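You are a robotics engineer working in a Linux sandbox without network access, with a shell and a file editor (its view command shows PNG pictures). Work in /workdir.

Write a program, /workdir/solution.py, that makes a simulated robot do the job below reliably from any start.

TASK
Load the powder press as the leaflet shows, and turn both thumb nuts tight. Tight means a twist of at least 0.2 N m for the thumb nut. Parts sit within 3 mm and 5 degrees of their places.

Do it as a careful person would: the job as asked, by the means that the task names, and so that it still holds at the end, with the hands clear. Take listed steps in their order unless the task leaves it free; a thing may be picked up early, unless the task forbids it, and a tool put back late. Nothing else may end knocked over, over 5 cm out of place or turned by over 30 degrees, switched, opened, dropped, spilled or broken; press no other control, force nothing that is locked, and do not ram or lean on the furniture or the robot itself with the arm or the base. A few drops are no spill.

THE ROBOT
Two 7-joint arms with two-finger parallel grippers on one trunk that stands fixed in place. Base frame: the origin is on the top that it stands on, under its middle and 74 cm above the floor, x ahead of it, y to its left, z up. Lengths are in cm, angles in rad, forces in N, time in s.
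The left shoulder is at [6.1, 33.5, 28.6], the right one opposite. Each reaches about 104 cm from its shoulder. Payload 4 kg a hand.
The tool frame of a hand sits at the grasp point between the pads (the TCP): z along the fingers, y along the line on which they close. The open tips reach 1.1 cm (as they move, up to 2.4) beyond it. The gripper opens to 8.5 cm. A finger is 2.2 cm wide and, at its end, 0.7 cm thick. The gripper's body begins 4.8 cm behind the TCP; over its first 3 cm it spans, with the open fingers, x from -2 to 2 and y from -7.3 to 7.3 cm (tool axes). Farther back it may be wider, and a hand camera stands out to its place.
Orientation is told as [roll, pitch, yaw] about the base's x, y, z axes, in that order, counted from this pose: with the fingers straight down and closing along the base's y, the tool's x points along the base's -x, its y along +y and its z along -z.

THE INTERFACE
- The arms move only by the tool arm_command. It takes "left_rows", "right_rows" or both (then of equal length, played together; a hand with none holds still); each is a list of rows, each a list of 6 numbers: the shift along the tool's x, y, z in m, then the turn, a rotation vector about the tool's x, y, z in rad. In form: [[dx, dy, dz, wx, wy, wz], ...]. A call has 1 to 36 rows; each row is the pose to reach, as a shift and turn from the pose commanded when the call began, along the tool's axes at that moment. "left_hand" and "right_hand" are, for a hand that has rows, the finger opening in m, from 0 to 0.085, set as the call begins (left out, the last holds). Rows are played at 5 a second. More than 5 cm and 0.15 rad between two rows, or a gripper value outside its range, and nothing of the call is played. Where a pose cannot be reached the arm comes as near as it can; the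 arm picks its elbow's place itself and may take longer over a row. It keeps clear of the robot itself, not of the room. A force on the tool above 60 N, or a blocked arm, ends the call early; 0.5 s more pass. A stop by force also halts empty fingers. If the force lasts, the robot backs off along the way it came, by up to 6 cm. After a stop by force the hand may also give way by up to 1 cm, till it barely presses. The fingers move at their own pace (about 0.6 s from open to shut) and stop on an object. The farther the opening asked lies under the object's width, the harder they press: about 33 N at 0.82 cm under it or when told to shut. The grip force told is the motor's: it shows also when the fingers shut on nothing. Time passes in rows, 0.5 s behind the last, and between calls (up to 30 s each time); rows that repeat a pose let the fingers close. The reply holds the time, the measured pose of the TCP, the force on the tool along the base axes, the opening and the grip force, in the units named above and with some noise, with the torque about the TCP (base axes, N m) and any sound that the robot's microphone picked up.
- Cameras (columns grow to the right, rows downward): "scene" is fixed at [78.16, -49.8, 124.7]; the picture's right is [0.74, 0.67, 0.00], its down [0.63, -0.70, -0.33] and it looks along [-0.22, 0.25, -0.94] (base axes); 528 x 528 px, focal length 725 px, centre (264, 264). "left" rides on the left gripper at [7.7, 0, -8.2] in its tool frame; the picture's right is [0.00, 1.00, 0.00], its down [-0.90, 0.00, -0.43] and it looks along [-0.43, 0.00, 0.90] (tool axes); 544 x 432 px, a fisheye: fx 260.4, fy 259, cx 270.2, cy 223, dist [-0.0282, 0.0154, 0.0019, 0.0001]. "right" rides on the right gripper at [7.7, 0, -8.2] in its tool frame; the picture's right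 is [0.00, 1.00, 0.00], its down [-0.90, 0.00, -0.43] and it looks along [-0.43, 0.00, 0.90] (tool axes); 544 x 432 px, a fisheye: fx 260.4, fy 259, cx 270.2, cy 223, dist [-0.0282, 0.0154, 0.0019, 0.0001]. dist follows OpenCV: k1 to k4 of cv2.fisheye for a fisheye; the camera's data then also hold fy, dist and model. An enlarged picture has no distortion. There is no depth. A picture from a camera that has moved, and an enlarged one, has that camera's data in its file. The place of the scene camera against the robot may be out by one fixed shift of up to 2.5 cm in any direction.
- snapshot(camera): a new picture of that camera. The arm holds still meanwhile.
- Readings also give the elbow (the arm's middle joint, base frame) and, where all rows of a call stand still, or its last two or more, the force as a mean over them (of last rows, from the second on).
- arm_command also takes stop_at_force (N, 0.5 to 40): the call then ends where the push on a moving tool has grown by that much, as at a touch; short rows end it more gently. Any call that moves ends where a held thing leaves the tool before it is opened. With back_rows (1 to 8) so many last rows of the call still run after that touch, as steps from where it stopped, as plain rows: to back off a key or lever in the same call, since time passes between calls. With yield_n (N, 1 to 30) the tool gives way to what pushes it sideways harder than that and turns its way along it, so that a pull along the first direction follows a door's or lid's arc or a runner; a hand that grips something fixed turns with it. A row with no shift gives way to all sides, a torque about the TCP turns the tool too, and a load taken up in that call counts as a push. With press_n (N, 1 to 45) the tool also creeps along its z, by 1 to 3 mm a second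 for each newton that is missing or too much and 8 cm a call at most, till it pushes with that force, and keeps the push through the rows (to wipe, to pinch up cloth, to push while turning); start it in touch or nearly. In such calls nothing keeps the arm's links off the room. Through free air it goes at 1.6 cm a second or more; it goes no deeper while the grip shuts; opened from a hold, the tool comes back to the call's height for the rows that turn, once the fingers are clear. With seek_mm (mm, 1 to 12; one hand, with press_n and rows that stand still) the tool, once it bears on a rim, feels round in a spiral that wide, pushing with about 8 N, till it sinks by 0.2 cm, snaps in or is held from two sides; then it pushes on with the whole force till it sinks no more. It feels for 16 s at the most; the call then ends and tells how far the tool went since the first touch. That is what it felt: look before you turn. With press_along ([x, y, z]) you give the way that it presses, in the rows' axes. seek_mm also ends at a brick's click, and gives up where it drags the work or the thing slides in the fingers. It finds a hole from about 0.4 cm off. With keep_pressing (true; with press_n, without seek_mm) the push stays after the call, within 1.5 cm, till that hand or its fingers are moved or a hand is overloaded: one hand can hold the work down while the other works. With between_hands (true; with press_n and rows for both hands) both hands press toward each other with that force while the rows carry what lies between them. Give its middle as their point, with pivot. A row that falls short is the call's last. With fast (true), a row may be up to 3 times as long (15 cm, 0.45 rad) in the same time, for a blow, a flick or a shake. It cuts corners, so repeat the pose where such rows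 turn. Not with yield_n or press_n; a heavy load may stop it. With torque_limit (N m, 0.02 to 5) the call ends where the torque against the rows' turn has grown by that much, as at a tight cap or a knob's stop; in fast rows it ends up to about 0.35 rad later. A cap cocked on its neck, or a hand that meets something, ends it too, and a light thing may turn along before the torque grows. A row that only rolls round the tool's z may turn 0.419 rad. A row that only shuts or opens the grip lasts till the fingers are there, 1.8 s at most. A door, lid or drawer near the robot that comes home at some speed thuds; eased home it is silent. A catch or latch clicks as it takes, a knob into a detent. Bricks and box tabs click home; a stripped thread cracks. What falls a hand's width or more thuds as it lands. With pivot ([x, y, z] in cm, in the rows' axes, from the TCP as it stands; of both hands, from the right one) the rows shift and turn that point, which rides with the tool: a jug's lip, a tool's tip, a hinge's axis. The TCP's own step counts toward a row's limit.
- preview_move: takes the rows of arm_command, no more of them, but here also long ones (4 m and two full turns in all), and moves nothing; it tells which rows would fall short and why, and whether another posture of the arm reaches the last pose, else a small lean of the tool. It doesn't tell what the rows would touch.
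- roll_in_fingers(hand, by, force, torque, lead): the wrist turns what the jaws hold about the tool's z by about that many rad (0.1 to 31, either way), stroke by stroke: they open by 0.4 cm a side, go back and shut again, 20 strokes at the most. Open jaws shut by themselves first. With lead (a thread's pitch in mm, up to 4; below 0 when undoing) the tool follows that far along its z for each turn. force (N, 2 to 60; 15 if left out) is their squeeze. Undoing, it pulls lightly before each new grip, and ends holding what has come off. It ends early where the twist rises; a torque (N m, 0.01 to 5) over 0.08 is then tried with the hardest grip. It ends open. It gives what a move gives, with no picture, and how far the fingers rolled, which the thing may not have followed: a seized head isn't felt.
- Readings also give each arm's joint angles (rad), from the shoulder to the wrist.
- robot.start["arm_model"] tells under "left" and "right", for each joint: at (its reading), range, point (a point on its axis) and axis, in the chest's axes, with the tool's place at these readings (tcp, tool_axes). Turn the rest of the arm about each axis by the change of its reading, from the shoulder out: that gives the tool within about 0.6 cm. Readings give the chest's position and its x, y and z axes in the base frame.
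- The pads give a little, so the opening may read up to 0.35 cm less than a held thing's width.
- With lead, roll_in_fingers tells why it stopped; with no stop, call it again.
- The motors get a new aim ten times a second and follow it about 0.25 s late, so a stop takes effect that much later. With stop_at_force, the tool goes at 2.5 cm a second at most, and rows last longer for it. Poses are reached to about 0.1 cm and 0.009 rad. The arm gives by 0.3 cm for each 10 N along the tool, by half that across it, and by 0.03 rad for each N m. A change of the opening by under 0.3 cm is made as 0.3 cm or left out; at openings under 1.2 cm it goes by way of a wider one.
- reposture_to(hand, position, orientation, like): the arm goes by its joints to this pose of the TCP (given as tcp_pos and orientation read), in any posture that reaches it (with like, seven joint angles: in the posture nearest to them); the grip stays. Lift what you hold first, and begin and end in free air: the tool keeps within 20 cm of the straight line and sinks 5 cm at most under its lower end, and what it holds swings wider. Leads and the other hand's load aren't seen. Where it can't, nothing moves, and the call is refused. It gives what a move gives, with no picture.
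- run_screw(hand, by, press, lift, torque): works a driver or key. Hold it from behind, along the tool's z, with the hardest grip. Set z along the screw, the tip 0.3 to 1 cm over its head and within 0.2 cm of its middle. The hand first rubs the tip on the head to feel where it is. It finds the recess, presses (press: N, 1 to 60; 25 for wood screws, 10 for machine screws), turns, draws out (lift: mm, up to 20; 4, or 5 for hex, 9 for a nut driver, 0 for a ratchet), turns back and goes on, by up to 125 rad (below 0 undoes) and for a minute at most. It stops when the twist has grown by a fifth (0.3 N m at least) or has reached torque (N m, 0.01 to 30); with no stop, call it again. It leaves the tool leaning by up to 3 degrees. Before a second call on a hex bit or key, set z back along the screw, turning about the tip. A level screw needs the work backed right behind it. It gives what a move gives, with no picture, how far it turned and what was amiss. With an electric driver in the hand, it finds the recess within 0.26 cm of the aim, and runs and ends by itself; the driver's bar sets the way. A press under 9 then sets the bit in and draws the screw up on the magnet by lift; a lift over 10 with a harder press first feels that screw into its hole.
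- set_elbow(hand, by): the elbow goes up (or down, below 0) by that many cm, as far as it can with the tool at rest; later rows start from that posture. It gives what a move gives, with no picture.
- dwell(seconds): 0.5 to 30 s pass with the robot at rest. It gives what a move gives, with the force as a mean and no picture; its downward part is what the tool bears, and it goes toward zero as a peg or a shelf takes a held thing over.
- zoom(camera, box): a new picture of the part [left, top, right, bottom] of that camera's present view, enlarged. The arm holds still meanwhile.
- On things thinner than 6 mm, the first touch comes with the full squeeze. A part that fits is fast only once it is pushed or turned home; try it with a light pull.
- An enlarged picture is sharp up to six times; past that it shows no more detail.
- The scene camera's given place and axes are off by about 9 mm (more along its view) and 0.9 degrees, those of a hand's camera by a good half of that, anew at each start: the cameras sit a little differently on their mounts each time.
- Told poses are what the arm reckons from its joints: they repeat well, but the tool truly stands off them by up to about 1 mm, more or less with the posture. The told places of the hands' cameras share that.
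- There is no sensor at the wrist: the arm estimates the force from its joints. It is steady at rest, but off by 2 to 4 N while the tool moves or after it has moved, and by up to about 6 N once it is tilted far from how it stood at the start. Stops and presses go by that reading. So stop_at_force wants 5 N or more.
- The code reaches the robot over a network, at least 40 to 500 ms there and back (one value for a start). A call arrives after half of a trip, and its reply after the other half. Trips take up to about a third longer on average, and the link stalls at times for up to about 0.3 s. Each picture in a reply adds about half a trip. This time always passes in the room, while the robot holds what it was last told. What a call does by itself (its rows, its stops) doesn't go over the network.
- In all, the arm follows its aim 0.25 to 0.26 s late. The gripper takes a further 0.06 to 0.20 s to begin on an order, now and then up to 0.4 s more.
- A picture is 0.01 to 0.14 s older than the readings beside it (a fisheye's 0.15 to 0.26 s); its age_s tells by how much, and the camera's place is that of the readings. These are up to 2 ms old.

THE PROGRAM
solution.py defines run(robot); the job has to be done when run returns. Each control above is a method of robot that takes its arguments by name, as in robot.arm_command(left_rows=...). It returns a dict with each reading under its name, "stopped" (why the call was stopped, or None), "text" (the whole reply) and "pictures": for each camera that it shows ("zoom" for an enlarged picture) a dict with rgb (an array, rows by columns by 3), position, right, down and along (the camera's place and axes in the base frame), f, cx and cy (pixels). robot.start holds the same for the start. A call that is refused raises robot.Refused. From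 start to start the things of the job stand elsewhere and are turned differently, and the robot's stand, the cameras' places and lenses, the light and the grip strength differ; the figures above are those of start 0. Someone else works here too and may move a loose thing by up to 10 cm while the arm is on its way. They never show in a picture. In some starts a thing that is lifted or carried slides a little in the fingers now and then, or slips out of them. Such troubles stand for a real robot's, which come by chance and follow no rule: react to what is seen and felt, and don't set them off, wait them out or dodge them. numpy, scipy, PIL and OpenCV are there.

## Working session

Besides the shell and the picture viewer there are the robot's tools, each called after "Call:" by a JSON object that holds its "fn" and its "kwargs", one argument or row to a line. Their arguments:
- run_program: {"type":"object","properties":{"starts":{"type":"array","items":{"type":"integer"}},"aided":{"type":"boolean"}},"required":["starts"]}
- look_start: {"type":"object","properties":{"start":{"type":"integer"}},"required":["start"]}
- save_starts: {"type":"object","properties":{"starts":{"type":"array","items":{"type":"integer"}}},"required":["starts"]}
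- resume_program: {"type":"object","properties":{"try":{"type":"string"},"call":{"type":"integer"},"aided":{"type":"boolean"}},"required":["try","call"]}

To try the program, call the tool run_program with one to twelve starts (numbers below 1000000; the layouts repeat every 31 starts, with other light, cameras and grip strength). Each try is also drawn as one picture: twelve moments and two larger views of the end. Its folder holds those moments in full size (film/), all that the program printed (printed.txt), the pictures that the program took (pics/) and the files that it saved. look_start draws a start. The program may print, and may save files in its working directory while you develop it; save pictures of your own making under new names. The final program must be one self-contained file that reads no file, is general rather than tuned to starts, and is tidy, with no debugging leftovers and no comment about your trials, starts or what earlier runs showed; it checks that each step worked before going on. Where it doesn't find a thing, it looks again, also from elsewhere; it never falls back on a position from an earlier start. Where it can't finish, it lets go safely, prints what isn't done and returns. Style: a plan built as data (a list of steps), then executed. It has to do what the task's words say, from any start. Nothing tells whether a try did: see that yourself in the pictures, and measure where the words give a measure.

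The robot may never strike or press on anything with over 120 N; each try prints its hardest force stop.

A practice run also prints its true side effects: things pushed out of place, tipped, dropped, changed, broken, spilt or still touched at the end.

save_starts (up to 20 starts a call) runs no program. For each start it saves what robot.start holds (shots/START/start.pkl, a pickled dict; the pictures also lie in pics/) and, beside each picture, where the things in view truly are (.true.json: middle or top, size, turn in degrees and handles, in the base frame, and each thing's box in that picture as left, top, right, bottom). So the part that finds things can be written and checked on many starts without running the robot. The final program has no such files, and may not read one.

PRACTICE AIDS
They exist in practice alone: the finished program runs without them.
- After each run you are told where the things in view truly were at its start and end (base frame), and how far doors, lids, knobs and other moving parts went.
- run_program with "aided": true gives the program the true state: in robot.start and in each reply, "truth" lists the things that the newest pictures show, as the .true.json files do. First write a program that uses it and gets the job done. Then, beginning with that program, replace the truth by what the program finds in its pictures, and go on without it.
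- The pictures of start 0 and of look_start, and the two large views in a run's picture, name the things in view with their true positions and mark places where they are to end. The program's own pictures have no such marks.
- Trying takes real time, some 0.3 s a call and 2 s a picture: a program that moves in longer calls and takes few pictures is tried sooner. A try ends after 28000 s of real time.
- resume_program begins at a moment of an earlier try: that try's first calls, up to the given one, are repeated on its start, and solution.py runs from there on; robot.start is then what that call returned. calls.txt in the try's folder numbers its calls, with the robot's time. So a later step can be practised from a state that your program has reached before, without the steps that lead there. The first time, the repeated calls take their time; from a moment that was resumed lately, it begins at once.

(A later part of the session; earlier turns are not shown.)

Call:
{"fn": "run_program", "kwargs": {
  "starts": [2026,2027,2028,2029,2030,2031,2032,2033,2034,2035]
}}

```text
start 2026: the program ran to its end; ended at 1019 s after 469 calls; force stops 0; side effects: none; picture: runs/027_start2026/film.png
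truly, at the start (base frame, cm): blush powder pan middle [37.0, -10.7, 1.3], turned 0.0 degrees; guide ring middle [37.0, -19.2, 1.8], turned 0.0 degrees; pressing tile middle [35.5, -27.8, 1.4], turned -114.0 degrees; plunger middle [79.8, -10.6, 1.7], turned -73.0 degrees; press bridge middle [50.5, -25.7, 2.4], turned 0.0 degrees; thumb nut middle [62.3, -31.1, 1.6], turned -67.0 degrees; thumb nut middle [69.9, -20.7, 1.6], turned -44.0 degrees; press leaflet middle [46.4, 10.3, 13.3], turned -2.0 degrees; press bed middle [50.5, -14.2, 5.1], turned 0.0 degrees; brown work board middle [50.5, -18.2, 0.9], turned 0.0 degrees
truly, at the end (base frame, cm): blush powder pan middle [50.6, -14.2, 2.8], turned -29.0 degrees; guide ring middle [50.5, -14.2, 3.6], turned -29.0 degrees; pressing tile middle [50.6, -14.2, 3.9], turned -142.0 degrees; plunger middle [50.5, -14.2, 5.7], turned -102.0 degrees; press bridge middle [50.6, -14.3, 7.6], turned 0.0 degrees; thumb nut middle [55.1, -14.3, 8.9], turned -113.0 degrees; thumb nut middle [45.9, -14.2, 8.9], turned -87.0 degrees; brown work board middle [50.5, -18.2, 0.9], turned 0.0 degrees; press bed middle [50.5, -14.2, 5.1], turned 0.0 degrees; press leaflet middle [46.4, 10.3, 13.3], turned -2.0 degrees
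The press is loaded and both nuts are tight.

start 2027: the program ran to its end; ended at 967 s after 428 calls; force stops 0; side effects: none; picture: runs/027_start2027/film.png
truly, at the start (base frame, cm): blush powder pan middle [34.7, -25.5, 1.3], turned 85.0 degrees; guide ring middle [37.0, -19.2, 1.8], turned 0.0 degrees; pressing tile middle [27.6, -25.5, 1.4], turned -19.0 degrees; plunger middle [72.5, -8.0, 2.0], turned -81.0 degrees; press bridge middle [53.2, -23.6, 2.3], turned 10.0 degrees; thumb nut middle [46.3, -6.4, 1.6], turned -39.0 degrees; thumb nut middle [72.6, -18.8, 1.6], turned -142.0 degrees; press leaflet middle [54.9, 12.6, 13.3], turned 0.0 degrees; press bed middle [50.5, -14.2, 5.1], turned 0.0 degrees; brown work board middle [50.5, -18.2, 0.9], turned 0.0 degrees
truly, at the end (base frame, cm): blush powder pan middle [50.5, -14.3, 2.8], turned 33.0 degrees; guide ring middle [50.4, -14.2, 3.6], turned -29.0 degrees; pressing tile middle [50.4, -14.2, 3.9], turned -68.0 degrees; plunger middle [50.5, -14.2, 5.7], turned -125.0 degrees; press bridge middle [50.5, -14.3, 7.6], turned -1.0 degrees; thumb nut middle [55.1, -14.3, 8.9], turned -127.0 degrees; thumb nut middle [45.9, -14.2, 8.9], turned 174.0 degrees; brown work board middle [50.5, -18.2, 0.9], turned 0.0 degrees; press bed middle [50.5, -14.3, 5.1], turned 0.0 degrees; press leaflet middle [54.9, 12.6, 13.3], turned 0.0 degrees
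The press is loaded and both nuts are tight.

start 2028: the program ran to its end; ended at 989 s after 450 calls; force stops 0; side effects: none; picture: runs/027_start2028/film.png
truly, at the start (base frame, cm): blush powder pan middle [39.7, -25.6, 1.3], turned 144.0 degrees; guide ring middle [37.0, -19.2, 1.8], turned 0.0 degrees; pressing tile middle [30.2, -19.3, 1.4], turned -103.0 degrees; plunger middle [77.7, -10.9, 2.0], turned 56.0 degrees; press bridge middle [56.6, -25.3, 2.1], turned 152.0 degrees; thumb nut middle [56.2, -33.1, 1.1], turned 128.0 degrees; thumb nut middle [76.4, -19.0, 1.6], turned 153.0 degrees; press leaflet middle [51.0, 12.2, 13.3], turned -4.0 degrees; brown work board middle [50.5, -18.2, 0.9], turned 0.0 degrees; press bed middle [50.5, -14.2, 5.1], turned 0.0 degrees
truly, at the end (base frame, cm): blush powder pan middle [50.6, -14.3, 2.8], turned 139.0 degrees; guide ring middle [50.6, -14.3, 3.6], turned -27.0 degrees; pressing tile middle [50.7, -14.2, 3.9], turned -132.0 degrees; plunger middle [50.6, -14.2, 5.7], turned 12.0 degrees; press bridge middle [50.6, -14.2, 7.6], turned 179.0 degrees; thumb nut middle [55.1, -14.3, 8.9], turned 78.0 degrees; thumb nut middle [45.9, -14.2, 8.9], turned 100.0 degrees; brown work board middle [50.5, -18.2, 0.9], turned 0.0 degrees; press bed middle [50.5, -14.3, 5.1], turned 0.0 degrees; press leaflet middle [51.0, 12.2, 13.3], turned -4.0 degrees
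The press is loaded and both nuts are tight.

start 2029: the program ran to its end; ended at 928 s after 437 calls; force stops 0; side effects: none; picture: runs/027_start2029/film.png
truly, at the start (base frame, cm): blush powder pan middle [35.7, -14.4, 1.3], turned 173.0 degrees; guide ring middle [37.2, -22.2, 1.8], turned 113.0 degrees; pressing tile middle [24.9, -14.5, 1.4], turned 4.0 degrees; plunger middle [67.9, -5.6, 2.0], turned -58.0 degrees; press bridge middle [50.3, -26.5, 1.4], turned -87.0 degrees; thumb nut middle [65.2, -25.5, 1.6], turned 149.0 degrees; thumb nut middle [71.3, -17.7, 1.6], turned 35.0 degrees; press leaflet middle [47.5, 12.4, 13.3], turned -6.0 degrees; press bed middle [50.5, -14.2, 5.1], turned 0.0 degrees; brown work board middle [50.5, -18.2, 0.9], turned 0.0 degrees
truly, at the end (base frame, cm): blush powder pan middle [50.6, -14.2, 2.8], turned 145.0 degrees; guide ring middle [50.6, -14.2, 3.6], turned 80.0 degrees; pressing tile middle [50.5, -14.1, 3.9], turned -21.0 degrees; plunger middle [50.5, -14.2, 5.7], turned -88.0 degrees; press bridge middle [50.6, -14.3, 7.6], turned -1.0 degrees; thumb nut middle [45.9, -14.2, 8.9], turned 108.0 degrees; thumb nut middle [55.1, -14.3, 8.9], turned -8.0 degrees; brown work board middle [50.5, -18.2, 0.9], turned 0.0 degrees; press bed middle [50.5, -14.2, 5.1], turned 0.0 degrees; press leaflet middle [47.5, 12.4, 13.3], turned -6.0 degrees
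The press is loaded and both nuts are tight.

start 2030: the program ran to its end; ended at 1038 s after 458 calls; force stops 0; side effects: none; picture: runs/027_start2030/film.png
truly, at the start (base frame, cm): blush powder pan middle [42.0, -10.7, 1.3], turned 0.0 degrees; guide ring middle [42.9, -21.5, 1.8], turned 149.0 degrees; pressing tile middle [46.8, -31.0, 1.4], turned 90.0 degrees; plunger middle [63.3, -5.7, 2.0], turned -11.0 degrees; press bridge middle [60.9, -23.3, 2.0], turned 178.0 degrees; thumb nut middle [71.0, -6.2, 1.6], turned 42.0 degrees; thumb nut middle [79.5, -19.4, 1.6], turned 135.0 degrees; press leaflet middle [55.2, 10.3, 13.3], turned 4.0 degrees; press bed middle [55.5, -14.2, 5.1], turned 0.0 degrees; brown work board middle [55.5, -18.2, 0.9], turned 0.0 degrees
truly, at the end (base frame, cm): blush powder pan middle [55.6, -14.2, 2.8], turned -28.0 degrees; guide ring middle [55.6, -14.2, 3.6], turned 120.0 degrees; pressing tile middle [55.6, -14.3, 3.9], turned 38.0 degrees; plunger middle [55.6, -14.2, 5.7], turned -40.0 degrees; press bridge middle [55.5, -14.1, 7.6], turned 180.0 degrees; thumb nut middle [60.1, -14.2, 8.9], turned -18.0 degrees; thumb nut middle [50.9, -14.2, 8.9], turned 84.0 degrees; brown work board middle [55.5, -18.2, 0.9], turned 0.0 degrees; press bed middle [55.5, -14.2, 5.1], turned 0.0 degrees; press leaflet middle [55.2, 10.3, 13.3], turned 4.0 degrees
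Trying to put the tile into the ring: it slipped out of the fingers
The press is loaded and both nuts are tight.

start 2031: the program ran to its end; ended at 1115 s after 579 calls; force stops 0; side effects: none; picture: runs/027_start2031/film.png
truly, at the start (base frame, cm): blush powder pan middle [37.2, -13.8, 1.3], turned 178.0 degrees; guide ring middle [37.8, -24.6, 1.8], turned 136.0 degrees; pressing tile middle [29.5, -24.1, 1.4], turned -108.0 degrees; plunger middle [60.9, -29.3, 2.0], turned 67.0 degrees; press bridge middle [49.0, -23.9, 2.4], turned 16.0 degrees; thumb nut middle [65.4, -10.6, 1.6], turned -20.0 degrees; thumb nut middle [77.7, -19.0, 1.6], turned -148.0 degrees; press leaflet middle [50.3, 11.7, 13.3], turned 4.0 degrees; press bed middle [50.5, -14.2, 5.1], turned 0.0 degrees; brown work board middle [50.5, -18.2, 0.9], turned 0.0 degrees
truly, at the end (base frame, cm): blush powder pan middle [50.5, -14.2, 2.8], turned -172.0 degrees; guide ring middle [50.5, -14.2, 3.6], turned 107.0 degrees; pressing tile middle [50.5, -14.2, 3.9], turned -152.0 degrees; plunger middle [50.5, -14.2, 5.7], turned 39.0 degrees; press bridge middle [50.5, -14.3, 7.6], turned -1.0 degrees; thumb nut middle [45.9, -14.2, 8.9], turned -59.0 degrees; thumb nut middle [55.1, -14.3, 8.9], turned 161.0 degrees; brown work board middle [50.5, -18.2, 0.9], turned 0.0 degrees; press bed middle [50.5, -14.2, 5.1], turned 0.0 degrees; press leaflet middle [50.3, 11.7, 13.3], turned 4.0 degrees
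Trying to put the pan into the recess: it slipped out of the fingers
Trying to put the pan into the recess: stopped in row 18 (right hand): the held thing left the tool; the commanded pose is now the measured one
Trying to put the tile into the ring: stopped in row 9 (right hand): the held thing left the tool; the commanded pose is now the measured one
Trying to put the first nut on its stud: stopped in row 6 (right hand): the held thing left the tool; the commanded pose is now the measured one
The press is loaded and both nuts are tight.

start 2032: the program ran to its end; ended at 1184 s after 621 calls; force stops 0; side effects: none; picture: runs/027_start2032/film.png
truly, at the start (base frame, cm): blush powder pan middle [36.6, -12.5, 1.3], turned 79.0 degrees; guide ring middle [37.0, -19.2, 1.8], turned 0.0 degrees; pressing tile middle [23.5, -8.4, 1.4], turned -27.0 degrees; plunger middle [61.2, -29.3, 2.0], turned -35.0 degrees; press bridge middle [48.8, -24.6, 2.2], turned 40.0 degrees; thumb nut middle [58.8, -7.1, 1.6], turned 93.0 degrees; thumb nut middle [77.9, -17.1, 1.6], turned 159.0 degrees; press leaflet middle [53.0, 10.4, 13.3], turned -7.0 degrees; brown work board middle [50.5, -18.2, 0.9], turned 0.0 degrees; press bed middle [50.5, -14.2, 5.1], turned 0.0 degrees
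truly, at the end (base frame, cm): blush powder pan middle [50.6, -14.2, 2.8], turned 50.0 degrees; guide ring middle [50.6, -14.2, 3.6], turned -29.0 degrees; pressing tile middle [50.6, -14.2, 3.9], turned -59.0 degrees; plunger middle [50.6, -14.2, 5.7], turned -65.0 degrees; press bridge middle [50.4, -14.2, 7.6], turned -1.0 degrees; thumb nut middle [45.9, -14.2, 8.9], turned 30.0 degrees; thumb nut middle [55.1, -14.3, 8.9], turned 102.0 degrees; brown work board middle [50.5, -18.2, 0.9], turned 0.0 degrees; press bed middle [50.5, -14.2, 5.1], turned -1.0 degrees; press leaflet middle [53.0, 10.4, 13.3], turned -7.0 degrees
Trying to put the pan into the recess: it slipped out of the fingers
Trying to turn the first nut tight: the nut stands -0.0 cm above the bridge and bore 0.22 N m
Trying to turn the second nut tight: the nut stands -0.0 cm above the bridge and bore 0.20 N m
Trying to turn the second nut tight: the nut stands -0.0 cm above the bridge and bore 0.23 N m
The press is loaded and both nuts are tight.

start 2033: the program ran to its end; ended at 964 s after 471 calls; force stops 0; side effects: none; picture: runs/027_start2033/film.png
truly, at the start (base frame, cm): blush powder pan middle [32.0, -10.7, 1.3], turned 0.0 degrees; guide ring middle [32.5, -21.2, 1.8], turned -147.0 degrees; pressing tile middle [20.8, -14.2, 1.4], turned 172.0 degrees; plunger middle [62.8, -8.3, 2.0], turned 142.0 degrees; press bridge middle [45.5, -25.7, 2.4], turned 0.0 degrees; thumb nut middle [75.6, -23.2, 0.8], turned -54.0 degrees; thumb nut middle [65.1, -18.2, 1.6], turned 9.0 degrees; press leaflet middle [48.3, 12.4, 13.3], turned -3.0 degrees; press bed middle [45.5, -14.2, 5.1], turned 0.0 degrees; brown work board middle [45.5, -18.2, 0.9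], turned 0.0 degrees
truly, at the end (base frame, cm): blush powder pan middle [45.5, -14.2, 2.8], turned -29.0 degrees; guide ring middle [45.5, -14.2, 3.6], turned -176.0 degrees; pressing tile middle [45.5, -14.2, 3.9], turned 98.0 degrees; plunger middle [45.5, -14.1, 5.7], turned 134.0 degrees; press bridge middle [45.5, -14.2, 7.6], turned -1.0 degrees; thumb nut middle [50.1, -14.3, 8.9], turned -100.0 degrees; thumb nut middle [40.9, -14.2, 8.9], turned -29.0 degrees; brown work board middle [45.5, -18.2, 0.9], turned 0.0 degrees; press bed middle [45.5, -14.2, 5.1], turned 0.0 degrees; press leaflet middle [48.3, 12.4, 13.3], turned -3.0 degrees
Trying to put the plunger on the tile: it is no longer where it was
The press is loaded and both nuts are tight.

start 2034: the program ran to its end; ended at 1000 s after 458 calls; force stops 0; side effects: none; picture: runs/027_start2034/film.png
truly, at the start (base frame, cm): blush powder pan middle [37.7, -14.9, 1.3], turned -110.0 degrees; guide ring middle [35.2, -24.0, 1.8], turned 170.0 degrees; pressing tile middle [42.1, -31.7, 1.4], turned 40.0 degrees; plunger middle [70.5, -8.5, 2.0], turned -14.0 degrees; press bridge middle [51.0, -23.8, 2.3], turned -171.0 degrees; thumb nut middle [51.4, -6.1, 1.6], turned -61.0 degrees; thumb nut middle [68.9, -17.3, 1.6], turned -124.0 degrees; press leaflet middle [49.0, 11.8, 13.3], turned -9.0 degrees; press bed middle [50.5, -14.2, 5.1], turned 0.0 degrees; brown work board middle [50.5, -18.2, 0.9], turned 0.0 degrees
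truly, at the end (base frame, cm): blush powder pan middle [50.6, -14.2, 2.8], turned -139.0 degrees; guide ring middle [50.6, -14.2, 3.6], turned 141.0 degrees; pressing tile middle [50.7, -14.2, 3.9], turned 10.0 degrees; plunger middle [50.6, -14.1, 5.7], turned -42.0 degrees; press bridge middle [50.6, -14.2, 7.6], turned 180.0 degrees; thumb nut middle [55.1, -14.2, 8.9], turned -109.0 degrees; thumb nut middle [45.9, -14.1, 8.9], turned -169.0 degrees; brown work board middle [50.5, -18.2, 0.9], turned 0.0 degrees; press bed middle [50.5, -14.2, 5.1], turned 0.0 degrees; press leaflet middle [49.0, 11.8, 13.3], turned -9.0 degrees
The press is loaded and both nuts are tight.

start 2035: the program ran to its end; ended at 896 s after 435 calls; force stops 0; side effects: none; picture: runs/027_start2035/film.png
truly, at the start (base frame, cm): blush powder pan middle [42.0, -10.7, 1.3], turned 0.0 degrees; guide ring middle [43.3, -18.6, 1.8], turned -56.0 degrees; pressing tile middle [42.9, -27.0, 1.4], turned 54.0 degrees; plunger middle [69.1, -25.3, 2.0], turned -151.0 degrees; press bridge middle [58.8, -26.4, 2.4], turned 68.0 degrees; thumb nut middle [50.3, -27.2, 1.6], turned 68.0 degrees; thumb nut middle [79.8, -20.7, 1.6], turned 41.0 degrees; press leaflet middle [54.7, 10.6, 13.3], turned -5.0 degrees; brown work board middle [55.5, -18.2, 0.9], turned 0.0 degrees; press bed middle [55.5, -14.2, 5.1], turned 0.0 degrees
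truly, at the end (base frame, cm): blush powder pan middle [55.5, -14.3, 2.8], turned -28.0 degrees; guide ring middle [55.6, -14.3, 3.6], turned -86.0 degrees; pressing tile middle [55.6, -14.3, 3.9], turned 25.0 degrees; plunger middle [55.5, -14.2, 5.7], turned -180.0 degrees; press bridge middle [55.5, -14.3, 7.6], turned -1.0 degrees; thumb nut middle [50.9, -14.2, 8.9], turned 28.0 degrees; thumb nut middle [60.1, -14.3, 8.9], turned -8.0 degrees; brown work board middle [55.5, -18.2, 0.9], turned 0.0 degrees; press bed middle [55.5, -14.2, 5.1], turned 0.0 degrees; press leaflet middle [54.7, 10.6, 13.3], turned -5.0 degrees
The press is loaded and both nuts are tight.
```

```bash
cd /workdir && sed -n 900,1265p solution.py
```

```text
        self.bed = self.frame = None  # the bed has some play in its brackets; the frame is that of the board
        self.seated = {}  # seat -> the part's pose in the bed's frame
        self.tried = set()  # seats that have been worked on
        self.failed = []  # the hand's axes in grips that have not held so far
        self.loose = []  # the room that the loose parts take up
        self.board_tint = np.zeros(3)
        self.held = self.grasp = None  # the shape in the hand, and its pose in the tool frame

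    # ------------------------------------------------------------ what is known

    def press(self):
        return [self.bed] + [Thing(seat.shape, self.bed.pose @ pose) for seat, pose in self.seated.items()]

    def obstacles(self):
        return self.press() + self.loose + [Thing(FITTINGS, self.frame), leaflet_room(self.frame)]

    def surroundings(self):
        return self.obstacles() + [Thing(GROUND, self.frame)]

    def place(self, seat):
        """The pose that the part is to take."""
        guides = [pose.p * [1, 1, 0] for other, pose in self.seated.items() if other.shape is seat.guide]
        return self.bed.pose @ Pose(sum(guides) + np.array([seat.x, 0, seat.z]))

    def sits(self, part, seat):
        offset = self.bed.pose.local(part.pose.p) - [seat.x, 0, seat.z]
        crosswise = seat.shape is BRIDGE and abs(wrap(part.pose.heading - self.bed.pose.heading, 0, PI)) > 0.075
        return (np.linalg.norm(offset[:2]) < 0.28 and -0.25 < offset[2] < seat.run + 0.2 and not crosswise
                and angle(part.pose.axis, Z) < (0.2 if seat.shape is NUT else 0.075))

    def holding(self):
        return self.held is not None and self.arm.opening > self.held.width - 0.6

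    def held_squarely(self):
        return angle(self.grasp.axis, -Z) < SQUARE and (self.held is BRIDGE or abs(self.grasp.p[0]) < 0.6)

    # ------------------------------------------------------------ looking

    def survey(self, poses):
        overviews = []
        for pose in poses:
            self.arm.travel(pose, opening=OPEN)
            overviews.append(Overview(self.camera.wide()))
        self.board_tint = np.median([overview.board for overview in overviews], axis=0)
        return overviews

    def coloured(self, thing, views):
        face = thing.pose(thing.shape.face[None, :, :3])
        colours = np.array([np.median(view.sample(view.project(face))[0], axis=0) for view in views])
        misfit = np.linalg.norm((tint(colours) - self.board_tint - thing.shape.colour)[:, :2], axis=1)
        glare = thing.shape is NUT and colours[:, 1].max() > np.log(250)
        return glare or misfit.min() < 0.13 + 0.5 * np.hypot(*thing.shape.colour[:2])

    def measure(self, guess):
        """Looks at a place from two sides; returns the thing if it is there."""
        target, views = guess.middle, []
        shift = min(0, self.bed.pose.p[1] + 8 - target[1])
        for sideways in sorted((shift - 5, shift + 5), key=lambda y: abs(target[1] + y - self.arm.pose.p[1])):
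            self.arm.travel(viewpoint(target, sideways), opening=OPEN)
            views.append(self.camera.close(guess.span, 4.2))
        thing, quality = locate(leanings(guess), views, 2.5, self.press())
        sunk = clearance([Pose()], part_cloud(thing.shape, thing.pose), [*self.press(), Thing(GROUND, self.frame)]) < -0.36
        return thing if quality > CONVINCING and not sunk and self.coloured(thing, views) else None

    def find(self, shape):
        """Finds a loose part, looking again from elsewhere if need be."""
        for poses in SURVEYS:
            overviews = self.survey(poses)
            spots = {kind: spot(overviews, kind, self.press()) for kind in PARTS}
            loose = [thing for kind in PARTS for _, thing in
                     spots[kind][:1 + (kind is NUT) - sum(seat.shape is kind for seat in self.seated)]]
            for _, guess in spots[shape][:3]:
                with suppress(Trouble):
                    part = self.measure(guess)
                    if part and all(part.apart(other) > 1 for other in self.press() if other.shape is shape):
                        self.loose = [keep_out(thing) for thing in loose if part.apart(thing) > 2.2]
                        return part
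        raise Trouble("it is nowhere to be seen")

    def follow_bed(self, blockers):
        """Measures the bed anew from where the hand is, so that errors of the arm's posture drop out."""
        view = self.camera.close(self.bed.span, 1.8)
        blockers = self.press()[1:] + blockers
        for reaches, enough in (((3, 2, 2), 0.75), ((8, 5, 3, 2, 2), 0.45)):
            bed = refine(self.bed, [view], reaches, blockers, np.array([1, 1, 0.004, 1e-4, 1e-4, 0.01]))
            if agreement(bed, [view], blockers) > enough:
                self.bed = bed
                return

    def feel(self):
        """Measures how the part lies in the hand, and returns it."""
        if not self.holding():
            raise Trouble("it slipped out of the fingers")
        guess = Thing(self.held, self.arm.pose @ self.grasp)
        view = self.camera.close(guess.span, self.held.radius + 1.3)
        ray = unit(guess.middle - view.camera.p)
        guesses = [Thing(self.held, guess.pose.moved(ray * depth, view.tool.R[:, 1] * pitch))
                   for depth in (0, 0.5, -0.5) for pitch in (0, 0.2, -0.2)]
        part, quality = plainest(guess, guesses, [view], 1.0, self.press())
        before, self.grasp = self.grasp, view.tool.inverse() @ part.pose
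        if quality < 0.4:
            self.grasp = before
            raise Trouble("it cannot be made out in the hand")
        return part

    # ------------------------------------------------------------ handling

    def pick(self, part):
        shape, arm = part.shape, self.arm
        grip = choose_grip(part, self.surroundings(), self.failed)
        self.failed.append(grip.tool.R)
        arm.travel(grip.tool.moved(-APPROACH * grip.tool.axis), opening=grip.opening)
        view = self.camera.close(part.span, shape.radius + 1.3)
        seen = refine(part, [view], (10, 6, 4, 3), self.press(), np.array([1, 1, 0.003, 1e-4, 1e-4, 0.1]), part.pose)
        quality = agreement(seen, [view], self.press())
        if quality < 0.4 or np.linalg.norm(seen.middle - part.middle) > 0.3:
            raise Trouble("it is no longer where it was")
        arm.go(grip.tool.moved(seen.middle - part.middle), step=0.45, stop_at_force=8)
        arm.grip(0)
        self.held, self.grasp = shape, arm.pose.inverse() @ seen.pose
        self.grasp.p[1] -= self.grasp(shape.height / 2 * Z)[1]
        self.feel()
        arm.go(arm.pose.moved(2.2 * Z), step=1.0)
        self.failed.clear()
        self.feel()

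    def fetch(self, part):
        """Takes the part up, by way of a better place on the board if it cannot be gripped squarely where it lies."""
        for _ in range(4):
            self.pick(part)
            if self.held_squarely():
                return
            self.set_down()
            part = self.find(part.shape)
        raise Trouble("it cannot be gripped squarely")

    def carry(self, goal):
        """Carries the held part to a place straight above the goal, no higher than it has to."""
        here, obstacles = self.arm.pose, self.surroundings()
        cloud = np.r_[hand_cloud(self.arm.opening), part_cloud(self.held, self.grasp),
                      part_cloud(self.held, self.grasp.moved(SLIDE * Z))]
        gates = [[]] + [[Pose(self.frame([x, y, 0]), goal.R)] for y in (-8, 7) for x in (0, -9, 9)]
        ways = [raised([here, *self.arm.path([pose.at_height(here.p[2]) for pose in (*gate, goal)], 1.5)],
                       goal.p[2] + SLIDE + 0.3, cloud, obstacles) for gate in gates]
        if not any(ways):
            raise Trouble("there is no clear way")
        way = min(filter(None, ways), key=lambda way: way[-1].p[2] + 0.08 * len(way))
        stopped = self.arm.follow(self.arm.path(way[:1], 2.0) + way[1:] + way[-1:])
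        if stopped:
            raise Trouble(stopped)

    def lower(self, z):
        """Lowers the held part till it touches, or its underside is at that height. Returns the height reached."""
        tool = self.arm.pose
        self.arm.move(tool.moved((z - (tool @ self.grasp).p[2]) * Z), step=0.15, stop_at_force=TOUCH)
        if not self.holding():
            raise Trouble("it slipped out of the fingers")
        return (self.arm.pose @ self.grasp).p[2]

    def let_go(self):
        self.arm.grip(self.arm.opening + 0.8)
        self.held = None
        self.arm.go(self.arm.pose.moved(-APPROACH * self.arm.pose.axis), step=1.0)

    def set_down(self):
        """Sets the held part down on a free place."""
        rest = choose_rest(self.held, self.arm.pose, self.grasp, self.arm.opening, self.frame, self.obstacles())
        self.carry(rest)
        if not self.arm.move(rest.moved(SLIDE * Z), step=0.45, stop_at_force=TOUCH):
            self.lower((rest @ self.grasp).p[2] - 0.6)
        self.let_go()

    def aim(self, seat, tool):
        """The tool's pose, turned little from the one given, with which the held part hovers over its seat."""
        place = self.place(seat)
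        R = levelled(tool, tool @ self.grasp, place.heading if self.held is BRIDGE else None)
        return Pose(place.at_height(seat.rim + HOVER).p - R @ self.grasp.p, R)

    def line_up(self, seat):
        for _ in range(5):
            self.follow_bed([self.feel()])
            tool = self.arm.pose
            goal = self.aim(seat, tool)
            off = np.abs(Thing(self.held, goal @ self.grasp).span - Thing(self.held, tool @ self.grasp).span).max()
            if not self.held_squarely():
                raise Trouble("it has turned in the fingers")
            stopped = self.arm.move(goal, step=0.45, stop_at_force=8)
            if off < 0.15 and not stopped:
                return
        raise Trouble("it does not line up with its seat")

    def insert(self, seat):
        self.carry(self.aim(seat, Pose(R=hand_axes(seat.yaw))))
        for attempt in range(3):
            self.line_up(seat)
            tips = self.grasp.local(hand_cloud(self.arm.opening)[:, :3])[:, 2].min()
            depth = max(seat.z + seat.run, seat.ledge - tips)
            enough = depth + np.clip((seat.rim - depth) / 2, 0.15, 0.3)
            height = self.lower(depth - 0.3)
            if height > enough and attempt:
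                self.arm.play([np.zeros(6)] * 4, press_n=8, seek_mm=3)
                height = (self.arm.pose @ self.grasp).p[2]
            if height < enough:
                return
            self.arm.go(self.arm.pose.moved((seat.rim + HOVER - height) * Z), step=0.5)
        raise Trouble("it does not go into its seat")

    def inspect(self, seat, above=0.0):
        """Looks at the seat from where the hand is, and makes sure that the part sits there."""
        self.seated.pop(seat, None)
        self.follow_bed([Thing(seat.shape, self.place(seat).moved(above * Z))])
        guess = Thing(seat.shape, self.place(seat).moved(above * Z))
        view = self.camera.close(guess.span, seat.shape.radius + 1.3)
        others = [Thing(seat.shape, guess.pose.moved(z * Z)) for z in (0.4, 0.8)]
        part, quality = plainest(guess, others, [view], 0.8, self.press())
        if quality < CONVINCING or not self.coloured(part, [view]) or not self.sits(part, seat):
            raise Trouble("it does not sit in its place")
        self.seated[seat] = self.bed.pose.inverse() @ part.pose

    def review(self):
        """Forgets seated parts, from the top down, that are no longer in their places."""
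        while self.seated:
            seat, pose = self.seated.popitem()
            part = self.measure(Thing(seat.shape, self.bed.pose @ pose))
            if part and self.sits(part, seat):
                self.seated[seat] = pose
                return

    def recover(self):
        """Empties the hand, on a free place if it can and else where it is, and takes it up."""
        if self.holding():
            with suppress(Trouble, self.robot.Refused):
                self.arm.move(self.arm.pose.moved(Z), step=0.5)
                self.set_down()
        if self.holding():
            self.arm.move(self.arm.pose.at_height(2.5), step=0.4, stop_at_force=TOUCH)
            self.arm.grip(self.arm.opening + 0.8)
        self.held = None
        self.arm.move(drawn_back(self.arm.pose.moved(-3 * self.arm.pose.axis)), step=1.0)

    # ------------------------------------------------------------ the steps

    def make_room(self):
        """Parks the left hand above the leaflet. It draws inward as it rises, since it may begin at full stretch."""
        left = Arm(self.robot, "left")
        left.move(Pose([44, left.pose.p[1], 38], left.pose.R))
        left.go(Pose([52, 18, 42], left.pose.R))
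        self.arm.reposture()

    def find_press(self):
        for poses in SURVEYS:
            for _, guess in spot(self.survey(poses), BED)[:2]:
                views, extent = [], np.r_[guess.span, guess.pose([[x, 0, STUD_TOP] for x in (-STUD_X, STUD_X)])]
                for x, y, z, yaw in CALIBRATION_VIEWS:
                    self.arm.travel(Pose(guess.pose.p * [1, 1, 0] + [x, y, z], hand_axes(yaw)))
                    views.append(self.camera.close(extent, 2.4))
                bed, error = calibrate(Thing(BED, guess.pose.at_height(0)), views)
                if agreement(bed, views) > CONVINCING:
                    self.bed, self.frame, self.camera.error = bed, bed.pose, error
                    return
        raise Trouble("the press is nowhere to be seen")

    def load(self, seat):
        part = self.measure(Thing(seat.shape, self.place(seat))) if seat in self.tried else None
        if seat in self.tried and not part:
            count = len(self.seated)
            self.review()
            if len(self.seated) < count:
                raise Trouble("a part beneath it has left its place")
        self.tried.add(seat)
        part = part or self.find(seat.shape)
        if self.sits(part, seat):
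            self.seated[seat] = self.bed.pose.inverse() @ part.pose
            return
        self.fetch(part)
        self.insert(seat)
        self.let_go()
        self.inspect(seat, seat.run)

    def twist(self):
        """Turns the nut on with the hardest grip, till the twist is ample or the fingers have long been slipping.
        Returns the greatest twist that the nut bore, as a mean of three readings, since single ones wander."""
        def torque_after(spin):
            self.arm.play([[0, 0, 0, 0, 0, spin]])
            return self.arm.read("ft_torque")[2]

        idle = np.mean([torque_after(spin) for spin in [0.14] * 6 + [-0.14] * 6])
        self.arm.grip(0)
        readings, greatest = [], 0.0
        while len(readings) < 26 and greatest < AMPLE_TWIST:
            readings.append(torque_after(0.05) - idle)
            greatest = max(greatest, sum(readings[-3:]) / 3)
        return greatest

    def tighten(self, seat):
        def at_wheel(z, R):
            return Pose(self.place(seat).p, R).at_height(z + NUT.grip_level + tip_reach(NUT.width))

        arm, free = self.arm, NUT.width + 1.0
        z, R = self.seated[seat].p[2], hand_axes(seat.yaw)
        arm.travel(at_wheel(z + APPROACH, R), opening=free)
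        self.inspect(seat, z - seat.z)
        z = self.seated[seat].p[2]
        arm.go(at_wheel(z, R), step=0.45, stop_at_force=8)
        for _ in range(4):
            stopped = arm.call("roll_in_fingers", hand="right", by=31, force=20, torque=0.25, lead=10 * LEAD)
            z = max(z - arm.reply.get("fingers rolled", 0) * LEAD / (2 * PI), seat.z)
            if stopped:
                break
            arm.go(at_wheel(z, R))
        arm.go(at_wheel(z, R), opening=free)
        twist = self.twist()
        self.let_go()
        self.inspect(seat)
        gap = self.seated[seat].p[2] - seat.z
        if twist < SURE_TWIST or gap > 0.2:
            raise Trouble(f"the nut stands {gap:.1f} cm above the bridge and bore {twist:.2f} N m")

    def withdraw(self):
        self.arm.travel(Pose(self.bed.pose([0, -12, 24]), hand_axes(PI)), opening=OPEN)


NEAR_NUT = Seat(NUT, z=8.2, rim=STUD_TOP, x=-STUD_X, run=0.77)
FAR_NUT = Seat(NUT, z=8.2, rim=STUD_TOP, x=STUD_X, run=0.77)


@dataclass(eq=False)
class Step:
    title: str
    action: callable
    seat: Seat = None


STEPS = [
    Step("make room to work", Job.make_room),
    Step("find the press", Job.find_press),
    Step("put the pan into the recess", Job.load, Seat(PAN, z=2.3, rim=BED_TOP, ledge=BED_TOP)),
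    Step("put the ring over the pan", Job.load, Seat(RING, z=BED_TOP, rim=3.3, guide=PAN)),
    Step("put the tile into the ring", Job.load, Seat(TILE, z=3.3, rim=4.6, guide=RING, ledge=4.6)),
    Step("put the plunger on the tile", Job.load, Seat(PLUNGER, z=4.5, rim=4.6, guide=RING)),
    Step("put the bridge over the studs", Job.load, Seat(BRIDGE, z=SHOULDER_TOP, rim=STUD_TOP, yaw=PI)),
    Step("put the first nut on its stud", Job.load, NEAR_NUT),
    Step("put the second nut on its stud", Job.load, FAR_NUT),
    Step("turn the first nut tight", Job.tighten, NEAR_NUT),
    Step("turn the second nut tight", Job.tighten, FAR_NUT),
    Step("take the hand clear", Job.withdraw),
]


def run(robot):
    """Takes the first step that is not done, till none is left. A step counts as undone once its part leaves its seat."""
    job, done, failures = Job(robot), [], []
    while len(done) < len(STEPS):
        step = next(step for step in STEPS if step not in done)
        try:
            step.action(job, *filter(None, [step.seat]))
            done.append(step)
        except (Trouble, robot.Refused) as trouble:
            print(f"Trying to {step.title}: {trouble}")
            job.recover()
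            done = [other for other in done if other.seat is None or other.seat in job.seated]
            failures.append(step)
            if failures.count(step) == ATTEMPTS:
                print("Not done: " + "; ".join(other.title for other in STEPS if other not in done) + ".")
                return
    print("The press is loaded and both nuts are tight.")
```

View /workdir/runs/027_start2032/film.png

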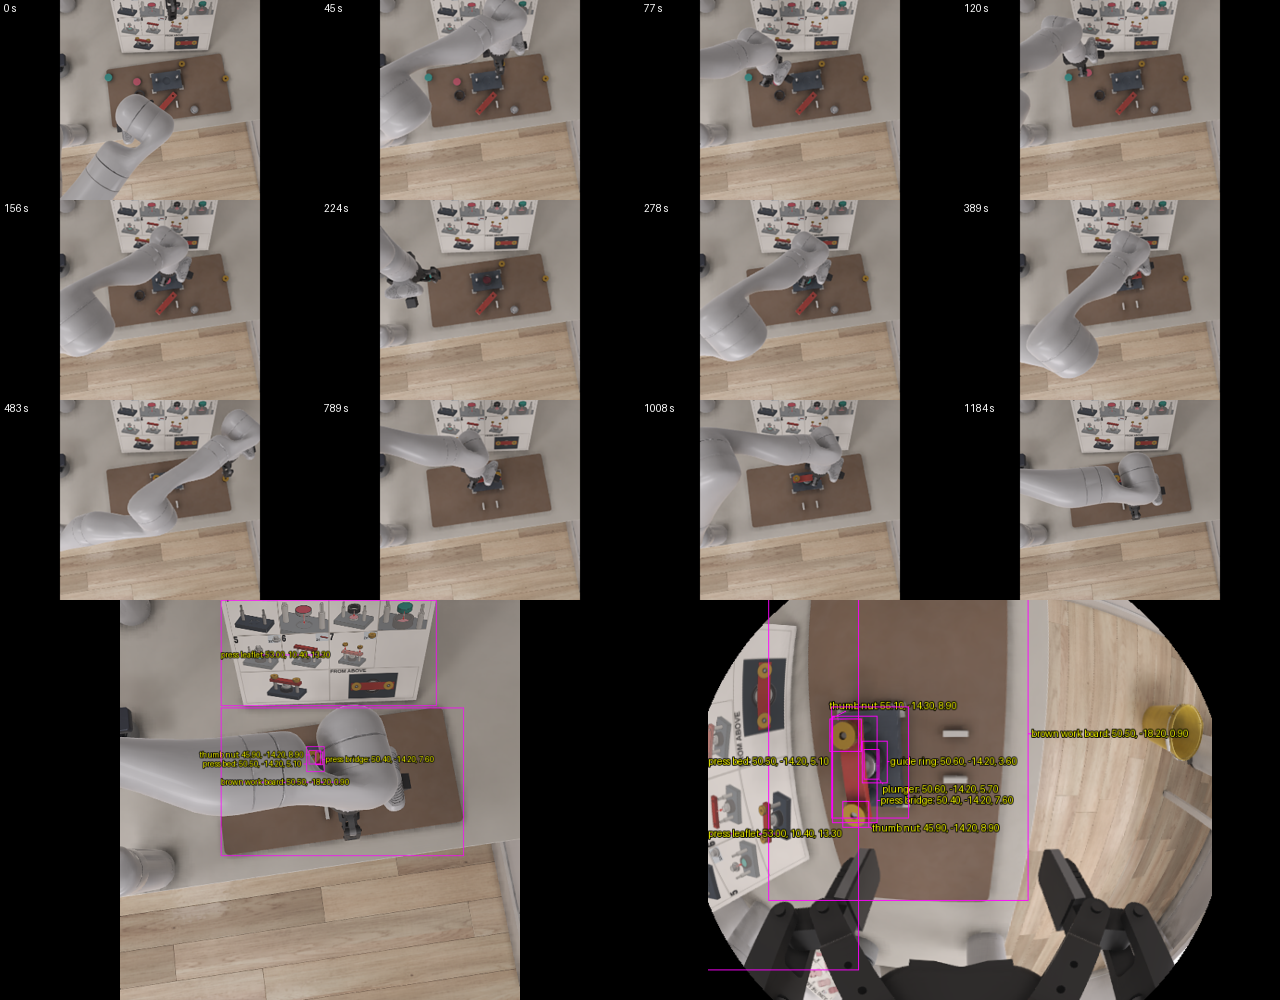

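```bash
cd /workdir && ls runs/027_start2032 && tail -60 runs/027_start2032/calls.txt | cut -c1-260
```

```text
calls.txt
film
film.png
pics
printed.txt
solution.py
562 1108.1 s arm_command
563 1109.0 s arm_command
564 1110.7 s arm_command
565 1112.5 s arm_command
566 1113.9 s dwell
567 1114.1 s zoom
568 1114.5 s zoom
569 1116.4 s arm_command
570 1119.3 s arm_command
571 1120.6 s dwell
572 1120.8 s zoom
573 1121.1 s zoom
574 1124.2 s arm_command
575 1137.1 s roll_in_fingers
576 1138.6 s arm_command
577 1139.5 s arm_command
578 1140.3 s arm_command
579 1141.2 s arm_command
580 1142.1 s arm_command
581 1143.0 s arm_command
582 1143.8 s arm_command
583 1144.7 s arm_command
584 1145.6 s arm_command
585 1146.5 s arm_command
586 1147.6 s arm_command
587 1148.5 s arm_command
588 1149.3 s arm_command
589 1151.0 s arm_command
590 1151.9 s arm_command
591 1152.8 s arm_command
592 1153.6 s arm_command
593 1154.5 s arm_command
594 1155.4 s arm_command
595 1156.3 s arm_command
596 1157.2 s arm_command
597 1158.1 s arm_command
598 1158.9 s arm_command
599 1159.8 s arm_command
600 1160.7 s arm_command
601 1161.6 s arm_command
602 1162.5 s arm_command
603 1163.4 s arm_command
604 1164.2 s arm_command
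605 1165.1 s arm_command
606 1166.0 s arm_command
607 1166.9 s arm_command
608 1167.8 s arm_command
609 1168.7 s arm_command
610 1169.5 s arm_command
611 1170.4 s arm_command
612 1171.3 s arm_command
613 1172.2 s arm_command
614 1173.1 s arm_command
615 1173.9 s arm_command
616 1176.0 s arm_command
617 1177.9 s arm_command
618 1179.2 s dwell
619 1179.4 s zoom
620 1179.7 s zoom
621 1183.9 s arm_command
```

```bash
cd /workdir && grep -n "TWIST\|^LEAD\|^ATTEMPTS" solution.py; echo; for f in build.sh final.sh t19.py t20.py t21.py mlog.py; do echo "=== $f"; cat $f | head -70; done; ls src; ls runs | tr '\n' ' '
```

```text
423:LEAD = 0.125  # of the studs' thread
874:ATTEMPTS = 7
876:SURE_TWIST, AMPLE_TWIST = 0.25, 0.45  # N m as read; tight is 0.2
1189:        while len(readings) < 26 and greatest < AMPLE_TWIST:
1215:        if twist < SURE_TWIST or gap > 0.2:

=== build.sh
#!/bin/sh
cd /workdir
cat src/a_core.py src/b_shapes.py src/c_fit.py src/c_spot.py src/d_plan.py src/e_job.py src/z_log.py > solution.py
python3 -m pyflakes solution.py 2>/dev/null; python3 -c "import solution"
=== final.sh
#!/bin/sh
cd /workdir
cat src/a_core.py src/b_shapes.py src/c_fit.py src/c_spot.py src/d_plan.py src/e_job.py | grep -v '^ *note(' > solution.py
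python3 -c "import solution"
=== t19.py
import pickle,glob,numpy as np
import solution as S
np.set_printoptions(precision=2,suppress=True,linewidth=200)
Q={}; SH={s.name:s for s in S.PARTS}
def thing(t):
    sh=SH.get(t['name'].split()[-1]) or S.BED
    return S.Thing(sh,S.Pose(np.array(t['centre'])-(sh.height/2 if sh is not S.BED else 5.1)*S.Z,S.turn(np.radians(t['yaw'])*S.Z)))
for r in sorted(glob.glob('runs/01[02367]_*/log.pkl')+glob.glob('runs/024_*/log.pkl')):
    log=pickle.load(open(r,'rb')); known={}; T=None; first=None; pend=None
    for e in log:
        if e[0]!='note':
            if e[2].get('truth'):
                T=e[2]['truth']
                for t in T:
                    if 'nut' not in t['name']: known[t['name']]=t
            continue
        a=e[1]
        if r[5:8]>='013':
            if a[0]=='feel': Q.setdefault('feel '+a[1],[]).append(a[5])
            if a[0]=='inspect': Q.setdefault('inspect',[]).append(a[4])
            if a[0]=='last look': Q.setdefault('last',[]).append(a[2]); Q.setdefault('lastshift',[]).append(-np.linalg.norm(a[1]))
            if a[0]=='bed': Q.setdefault('bed',[]).append(a[3])
            if a[0]=='calibrated': Q.setdefault('cal',[]).append(a[5].mean())
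        if a[0]=='grip':
            if pend is not None:
                p=np.array(a[2]); others=[thing(t) for n,t in known.items() if (n.split()[-1] in SH or 'bed' in n) and not n.endswith(a[1])]
                gap=min(o.distance(np.r_[p[:2],o.middle[2] if o.shape is not S.BED else 2][None]).min() for o in others)-SH[a[1]].radius
                print('moved',r[5:-8],a[1],pend[:2],'->',p[:2],'gap to others %.1f'%gap); pend=None
            last=np.array(a[2])
        if a[0]=='trouble' and 'no longer' in a[2]: pend=last
for k,v in Q.items(): print(k,len(v),np.sort(v)[:14])
=== t20.py
import pickle,json,glob,numpy as np,sys
import solution as S
from multiprocessing import Pool
np.set_printoptions(precision=1,suppress=True,linewidth=200)
SH={s.name:s for s in S.PARTS}
def layout(k):
    T={}
    for f in glob.glob(f'shots/{k}/pics/*.true.json'):
        for t in json.load(open(f))['things']: T[(t['name'],round(t['centre'][0]),round(t['centre'][1]))]=t
    T=list(T.values()); bed=[t for t in T if 'bed' in t['name']][0]
    frame=S.Pose([bed['centre'][0],bed['centre'][1],0]); parts=[]
    for sh in S.PARTS:
        for t in T:
            if t['name'].split()[-1]==sh.name: parts.append(S.Thing(sh,S.Pose(np.array(t['centre'])-sh.height/2*S.Z,S.turn(np.radians(t['yaw'])*S.Z))))
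    return frame,parts
def one(k):
    rng=np.random.default_rng(k); frame,parts=layout(k); out=[]
    seats=[s.seat for s in S.STEPS if s.action is S.Job.load]
    for i,p in enumerate(parts[:7]):
        if len(sys.argv)>2 and p.shape.name!=sys.argv[2]: continue
        press=[S.Thing(S.BED,frame)]+[S.Thing(s.shape,frame@S.Pose([s.x,0,s.z+s.run])) for s in seats[:i]]
        rest=parts[i+1:]; n=0
        for _ in range(200):
            a=rng.uniform(0,6.28); q=p.pose.p+rng.uniform(4,10)*np.array([np.cos(a),np.sin(a),0]); l=frame.local(q)
            on=abs(l[0])<28 and -18<l[1]<10; q[2]=0.8*on
            if q[1]<-36 or q[1]>-3: continue
            th=S.Thing(p.shape,S.Pose(q,S.turn((p.pose.heading+rng.uniform(-.5,.5))*S.Z)))
            cloud=S.part_cloud(p.shape,th.pose); low=cloud.copy(); low[:,2]=1.5
            if S.clearance([S.Pose()],cloud,[S.Thing(S.GROUND,frame)])<-0.05: continue
            gap=min(S.clearance([S.Pose()],c,press+rest+[S.Thing(S.FITTINGS,frame)]) for c in (cloud,low))
            if gap<0.3: continue
            obst=press+[S.keep_out(t) for t in rest]+[S.Thing(S.FITTINGS,frame),S.leaflet_room(frame),S.Thing(S.GROUND,frame)]
            res='ok'
            try:
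                shift=min(0,frame.p[1]+8-th.middle[1])
                for s in (shift-5,shift+5): S.viewpoint(th.middle,s)
                g=S.choose_grip(th,obst)
            except S.Trouble as e: res=str(e)
            out.append((k,p.shape.name,q[:2].round(1),l[:2].round(1),round(gap,1),res)); n+=1
            if n==int(sys.argv[1]): break
    return out
if __name__=='__main__':
    with Pool(2) as p: R=sum(p.map(one,range(31),1),[])
    pickle.dump(R,open('t20.pkl','wb'))
    print(len(R),'bad',sum(r[-1]!='ok' for r in R))
    for r in R:
        if r[-1]!='ok': print(*r)
=== t21.py
import pickle,glob,numpy as np
np.set_printoptions(precision=1,suppress=True,linewidth=200)
n=0
for r in sorted(glob.glob('runs/*/log.pkl')):
    if r[5:8]<'011' or __import__('os').path.getsize(r)==0: continue
    try: log=pickle.load(open(r,'rb'))
    except Exception: print('unreadable',r); continue
    n+=1; prev=None; lastnote=None; pend=None
    for e in log:
        if e[0]!='note': prev=e; continue
        a=e[1]
        if a[0]=='grip': g=a
        if a[0]=='trouble' and ('left the tool' in a[2] or 'slipped' in a[2]):
            pend=(r[5:-8],g[1],'after',lastnote,'lift %.1f'%(prev[2]['right_tcp_pos'][2]-g[2][2]),'travel %.1f'%np.linalg.norm(prev[2]['right_tcp_pos'][:2]-g[2][:2]),a[2][8:20]); print(*pend)
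        if pend and a[0]=='measure' and a[1]==pend[1] and a[4]>0.56 and a[5]:
            print('      found at',a[2],'tilt %.2f q %.2f'%(a[3],a[4])); pend=None
        lastnote=a[0]
print(n,'runs')
=== mlog.py
import pickle,sys,re,numpy as np
from PIL import Image, ImageDraw
L=pickle.load(open(sys.argv[1],'rb')); pat=sys.argv[2]; cols=int(sys.argv[3]); sz=int(sys.argv[4])
S=[d for d in L if re.fullmatch(pat,d['tag'])]
W=Image.new('RGB',(sz*cols,sz*((len(S)+cols-1)//cols)))
for k,d in enumerate(S):
    im=Image.fromarray(list(d['pictures'].values())[0]['rgb']).resize((sz,sz),Image.LANCZOS); ImageDraw.Draw(im).text((3,3),d['tag'],fill=(255,255,0)); W.paste(im,(sz*(k%cols),sz*(k//cols)))
W.save('pics/m1.png')
a_core.py
b_shapes.py
c_fit.py
c_spot.py
d_plan.py
e_job.py
z_fault.py
z_log.py
003_start0 004_start0 005_start0 006_start0 007_start0 008_start0 009_start20 009_start22 009_start25 009_start26 009_start4 009_start9 010_start32 010_start33 010_start36 010_start41 010_start42 010_start44 010_start46 010_start47 010_start50 010_start52 010_start60 010_start61 011_start0 011_start22 011_start25 011_start4 012_start0 012_start10 012_start2 012_start25 012_start5 012_start6 013_start5 013_start66 013_start71 013_start73 013_start76 013_start77 013_start81 013_start82 013_start88 013_start90 013_start91 013_start92 014_start5 015_start5 016_start100 016_start101 016_start105 016_start106 016_start109 016_start110 016_start111 016_start114 016_start116 016_start117 016_start94 016_start96 017_start124 017_start127 017_start131 017_start137 017_start143 017_start152 024_start1004 024_start1012 024_start1020 024_start1027 024_start1038 024_start1049 024_start1051 024_start1079 024_start1087 024_start1095 024_start1111 024_start137 025_start1003 025_start1006 025_start1014 025_start1019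 025_start1021 025_start1032 025_start1050 025_start1087 026_start2015 026_start2016 026_start2017 026_start2018 026_start2019 026_start2020 026_start2021 026_start2022 026_start2023 026_start2024 026_start2025 027_start2026 027_start2027 027_start2028 027_start2029 027_start2030 027_start2031 027_start2032 027_start2033 027_start2034 027_start2035 
```

```bash
cd /workdir && grep -n "note(" src/e_job.py | head -40; echo; for d in runs/025_* runs/024_* runs/023_*; do echo $d; grep -ih "twist\|torque" $d/printed.txt | cut -c1-260 | head -8; done 2>/dev/null | head -120
```

```text
92:        note("measure", guess.shape.name, thing.pose.p, angle(thing.pose.axis, Z), quality, self.coloured(thing, views), thing.pose)
117:            note("bed", bed.pose.p - self.bed.pose.p, bed.pose.heading, agreement(bed, [view], blockers), reaches)
133:        note("feel", self.held.name, self.grasp.p, self.grasp.axis, self.grasp.p - before.p, quality, self.arm.opening, part.pose)
144:        note("grip", shape.name, grip.tool.p, yaw_and_lean(grip.tool.R), grip.opening, grip.cost)
150:        note("last look", seen.pose.p - part.pose.p, quality)
183:        note("carry", ways.index(way), np.array([pose.p[2] for pose in way[::2]]))
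192:        note("lower", z, (self.arm.pose @ self.grasp).p, self.arm.reply["stopped"], self.arm.read("contact_force"))
205:        note("rest", rest.p, yaw_and_lean(rest.R))
223:            note("line up", goal.p - tool.p, off)
241:                note("seek", self.arm.reply["stopped"], (self.arm.pose @ self.grasp).p)
256:        note("inspect", seat.shape.name, self.bed.pose.local(part.pose.p), part.pose.axis, quality, self.coloured(part, [view]), part.pose)
299:                note("calibrated", bed.pose.p, turn_of(bed.pose.R), error.p, turn_of(error.R), np.array([agreement(bed, [v]) for v in views]))
335:        note("twist", idle, np.array(readings))
350:            note("roll", stopped, arm.reply["fingers rolled"], arm.pose.p, yaw_and_lean(arm.pose.R))
359:        note("tight", twist, self.seated[seat].p)
400:        note("step", step.title)
405:            note("trouble", step.title, trouble)

runs/025_start1003
runs/025_start1006
runs/025_start1014
runs/025_start1019
runs/025_start1021
runs/025_start1032
runs/025_start1050
runs/025_start1087
runs/024_start1004
runs/024_start1012
runs/024_start1020
runs/024_start1027
runs/024_start1038
runs/024_start1049
runs/024_start1051
runs/024_start1079
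runs/024_start1087
runs/024_start1095
runs/024_start1111
runs/024_start137
runs/023_*
```

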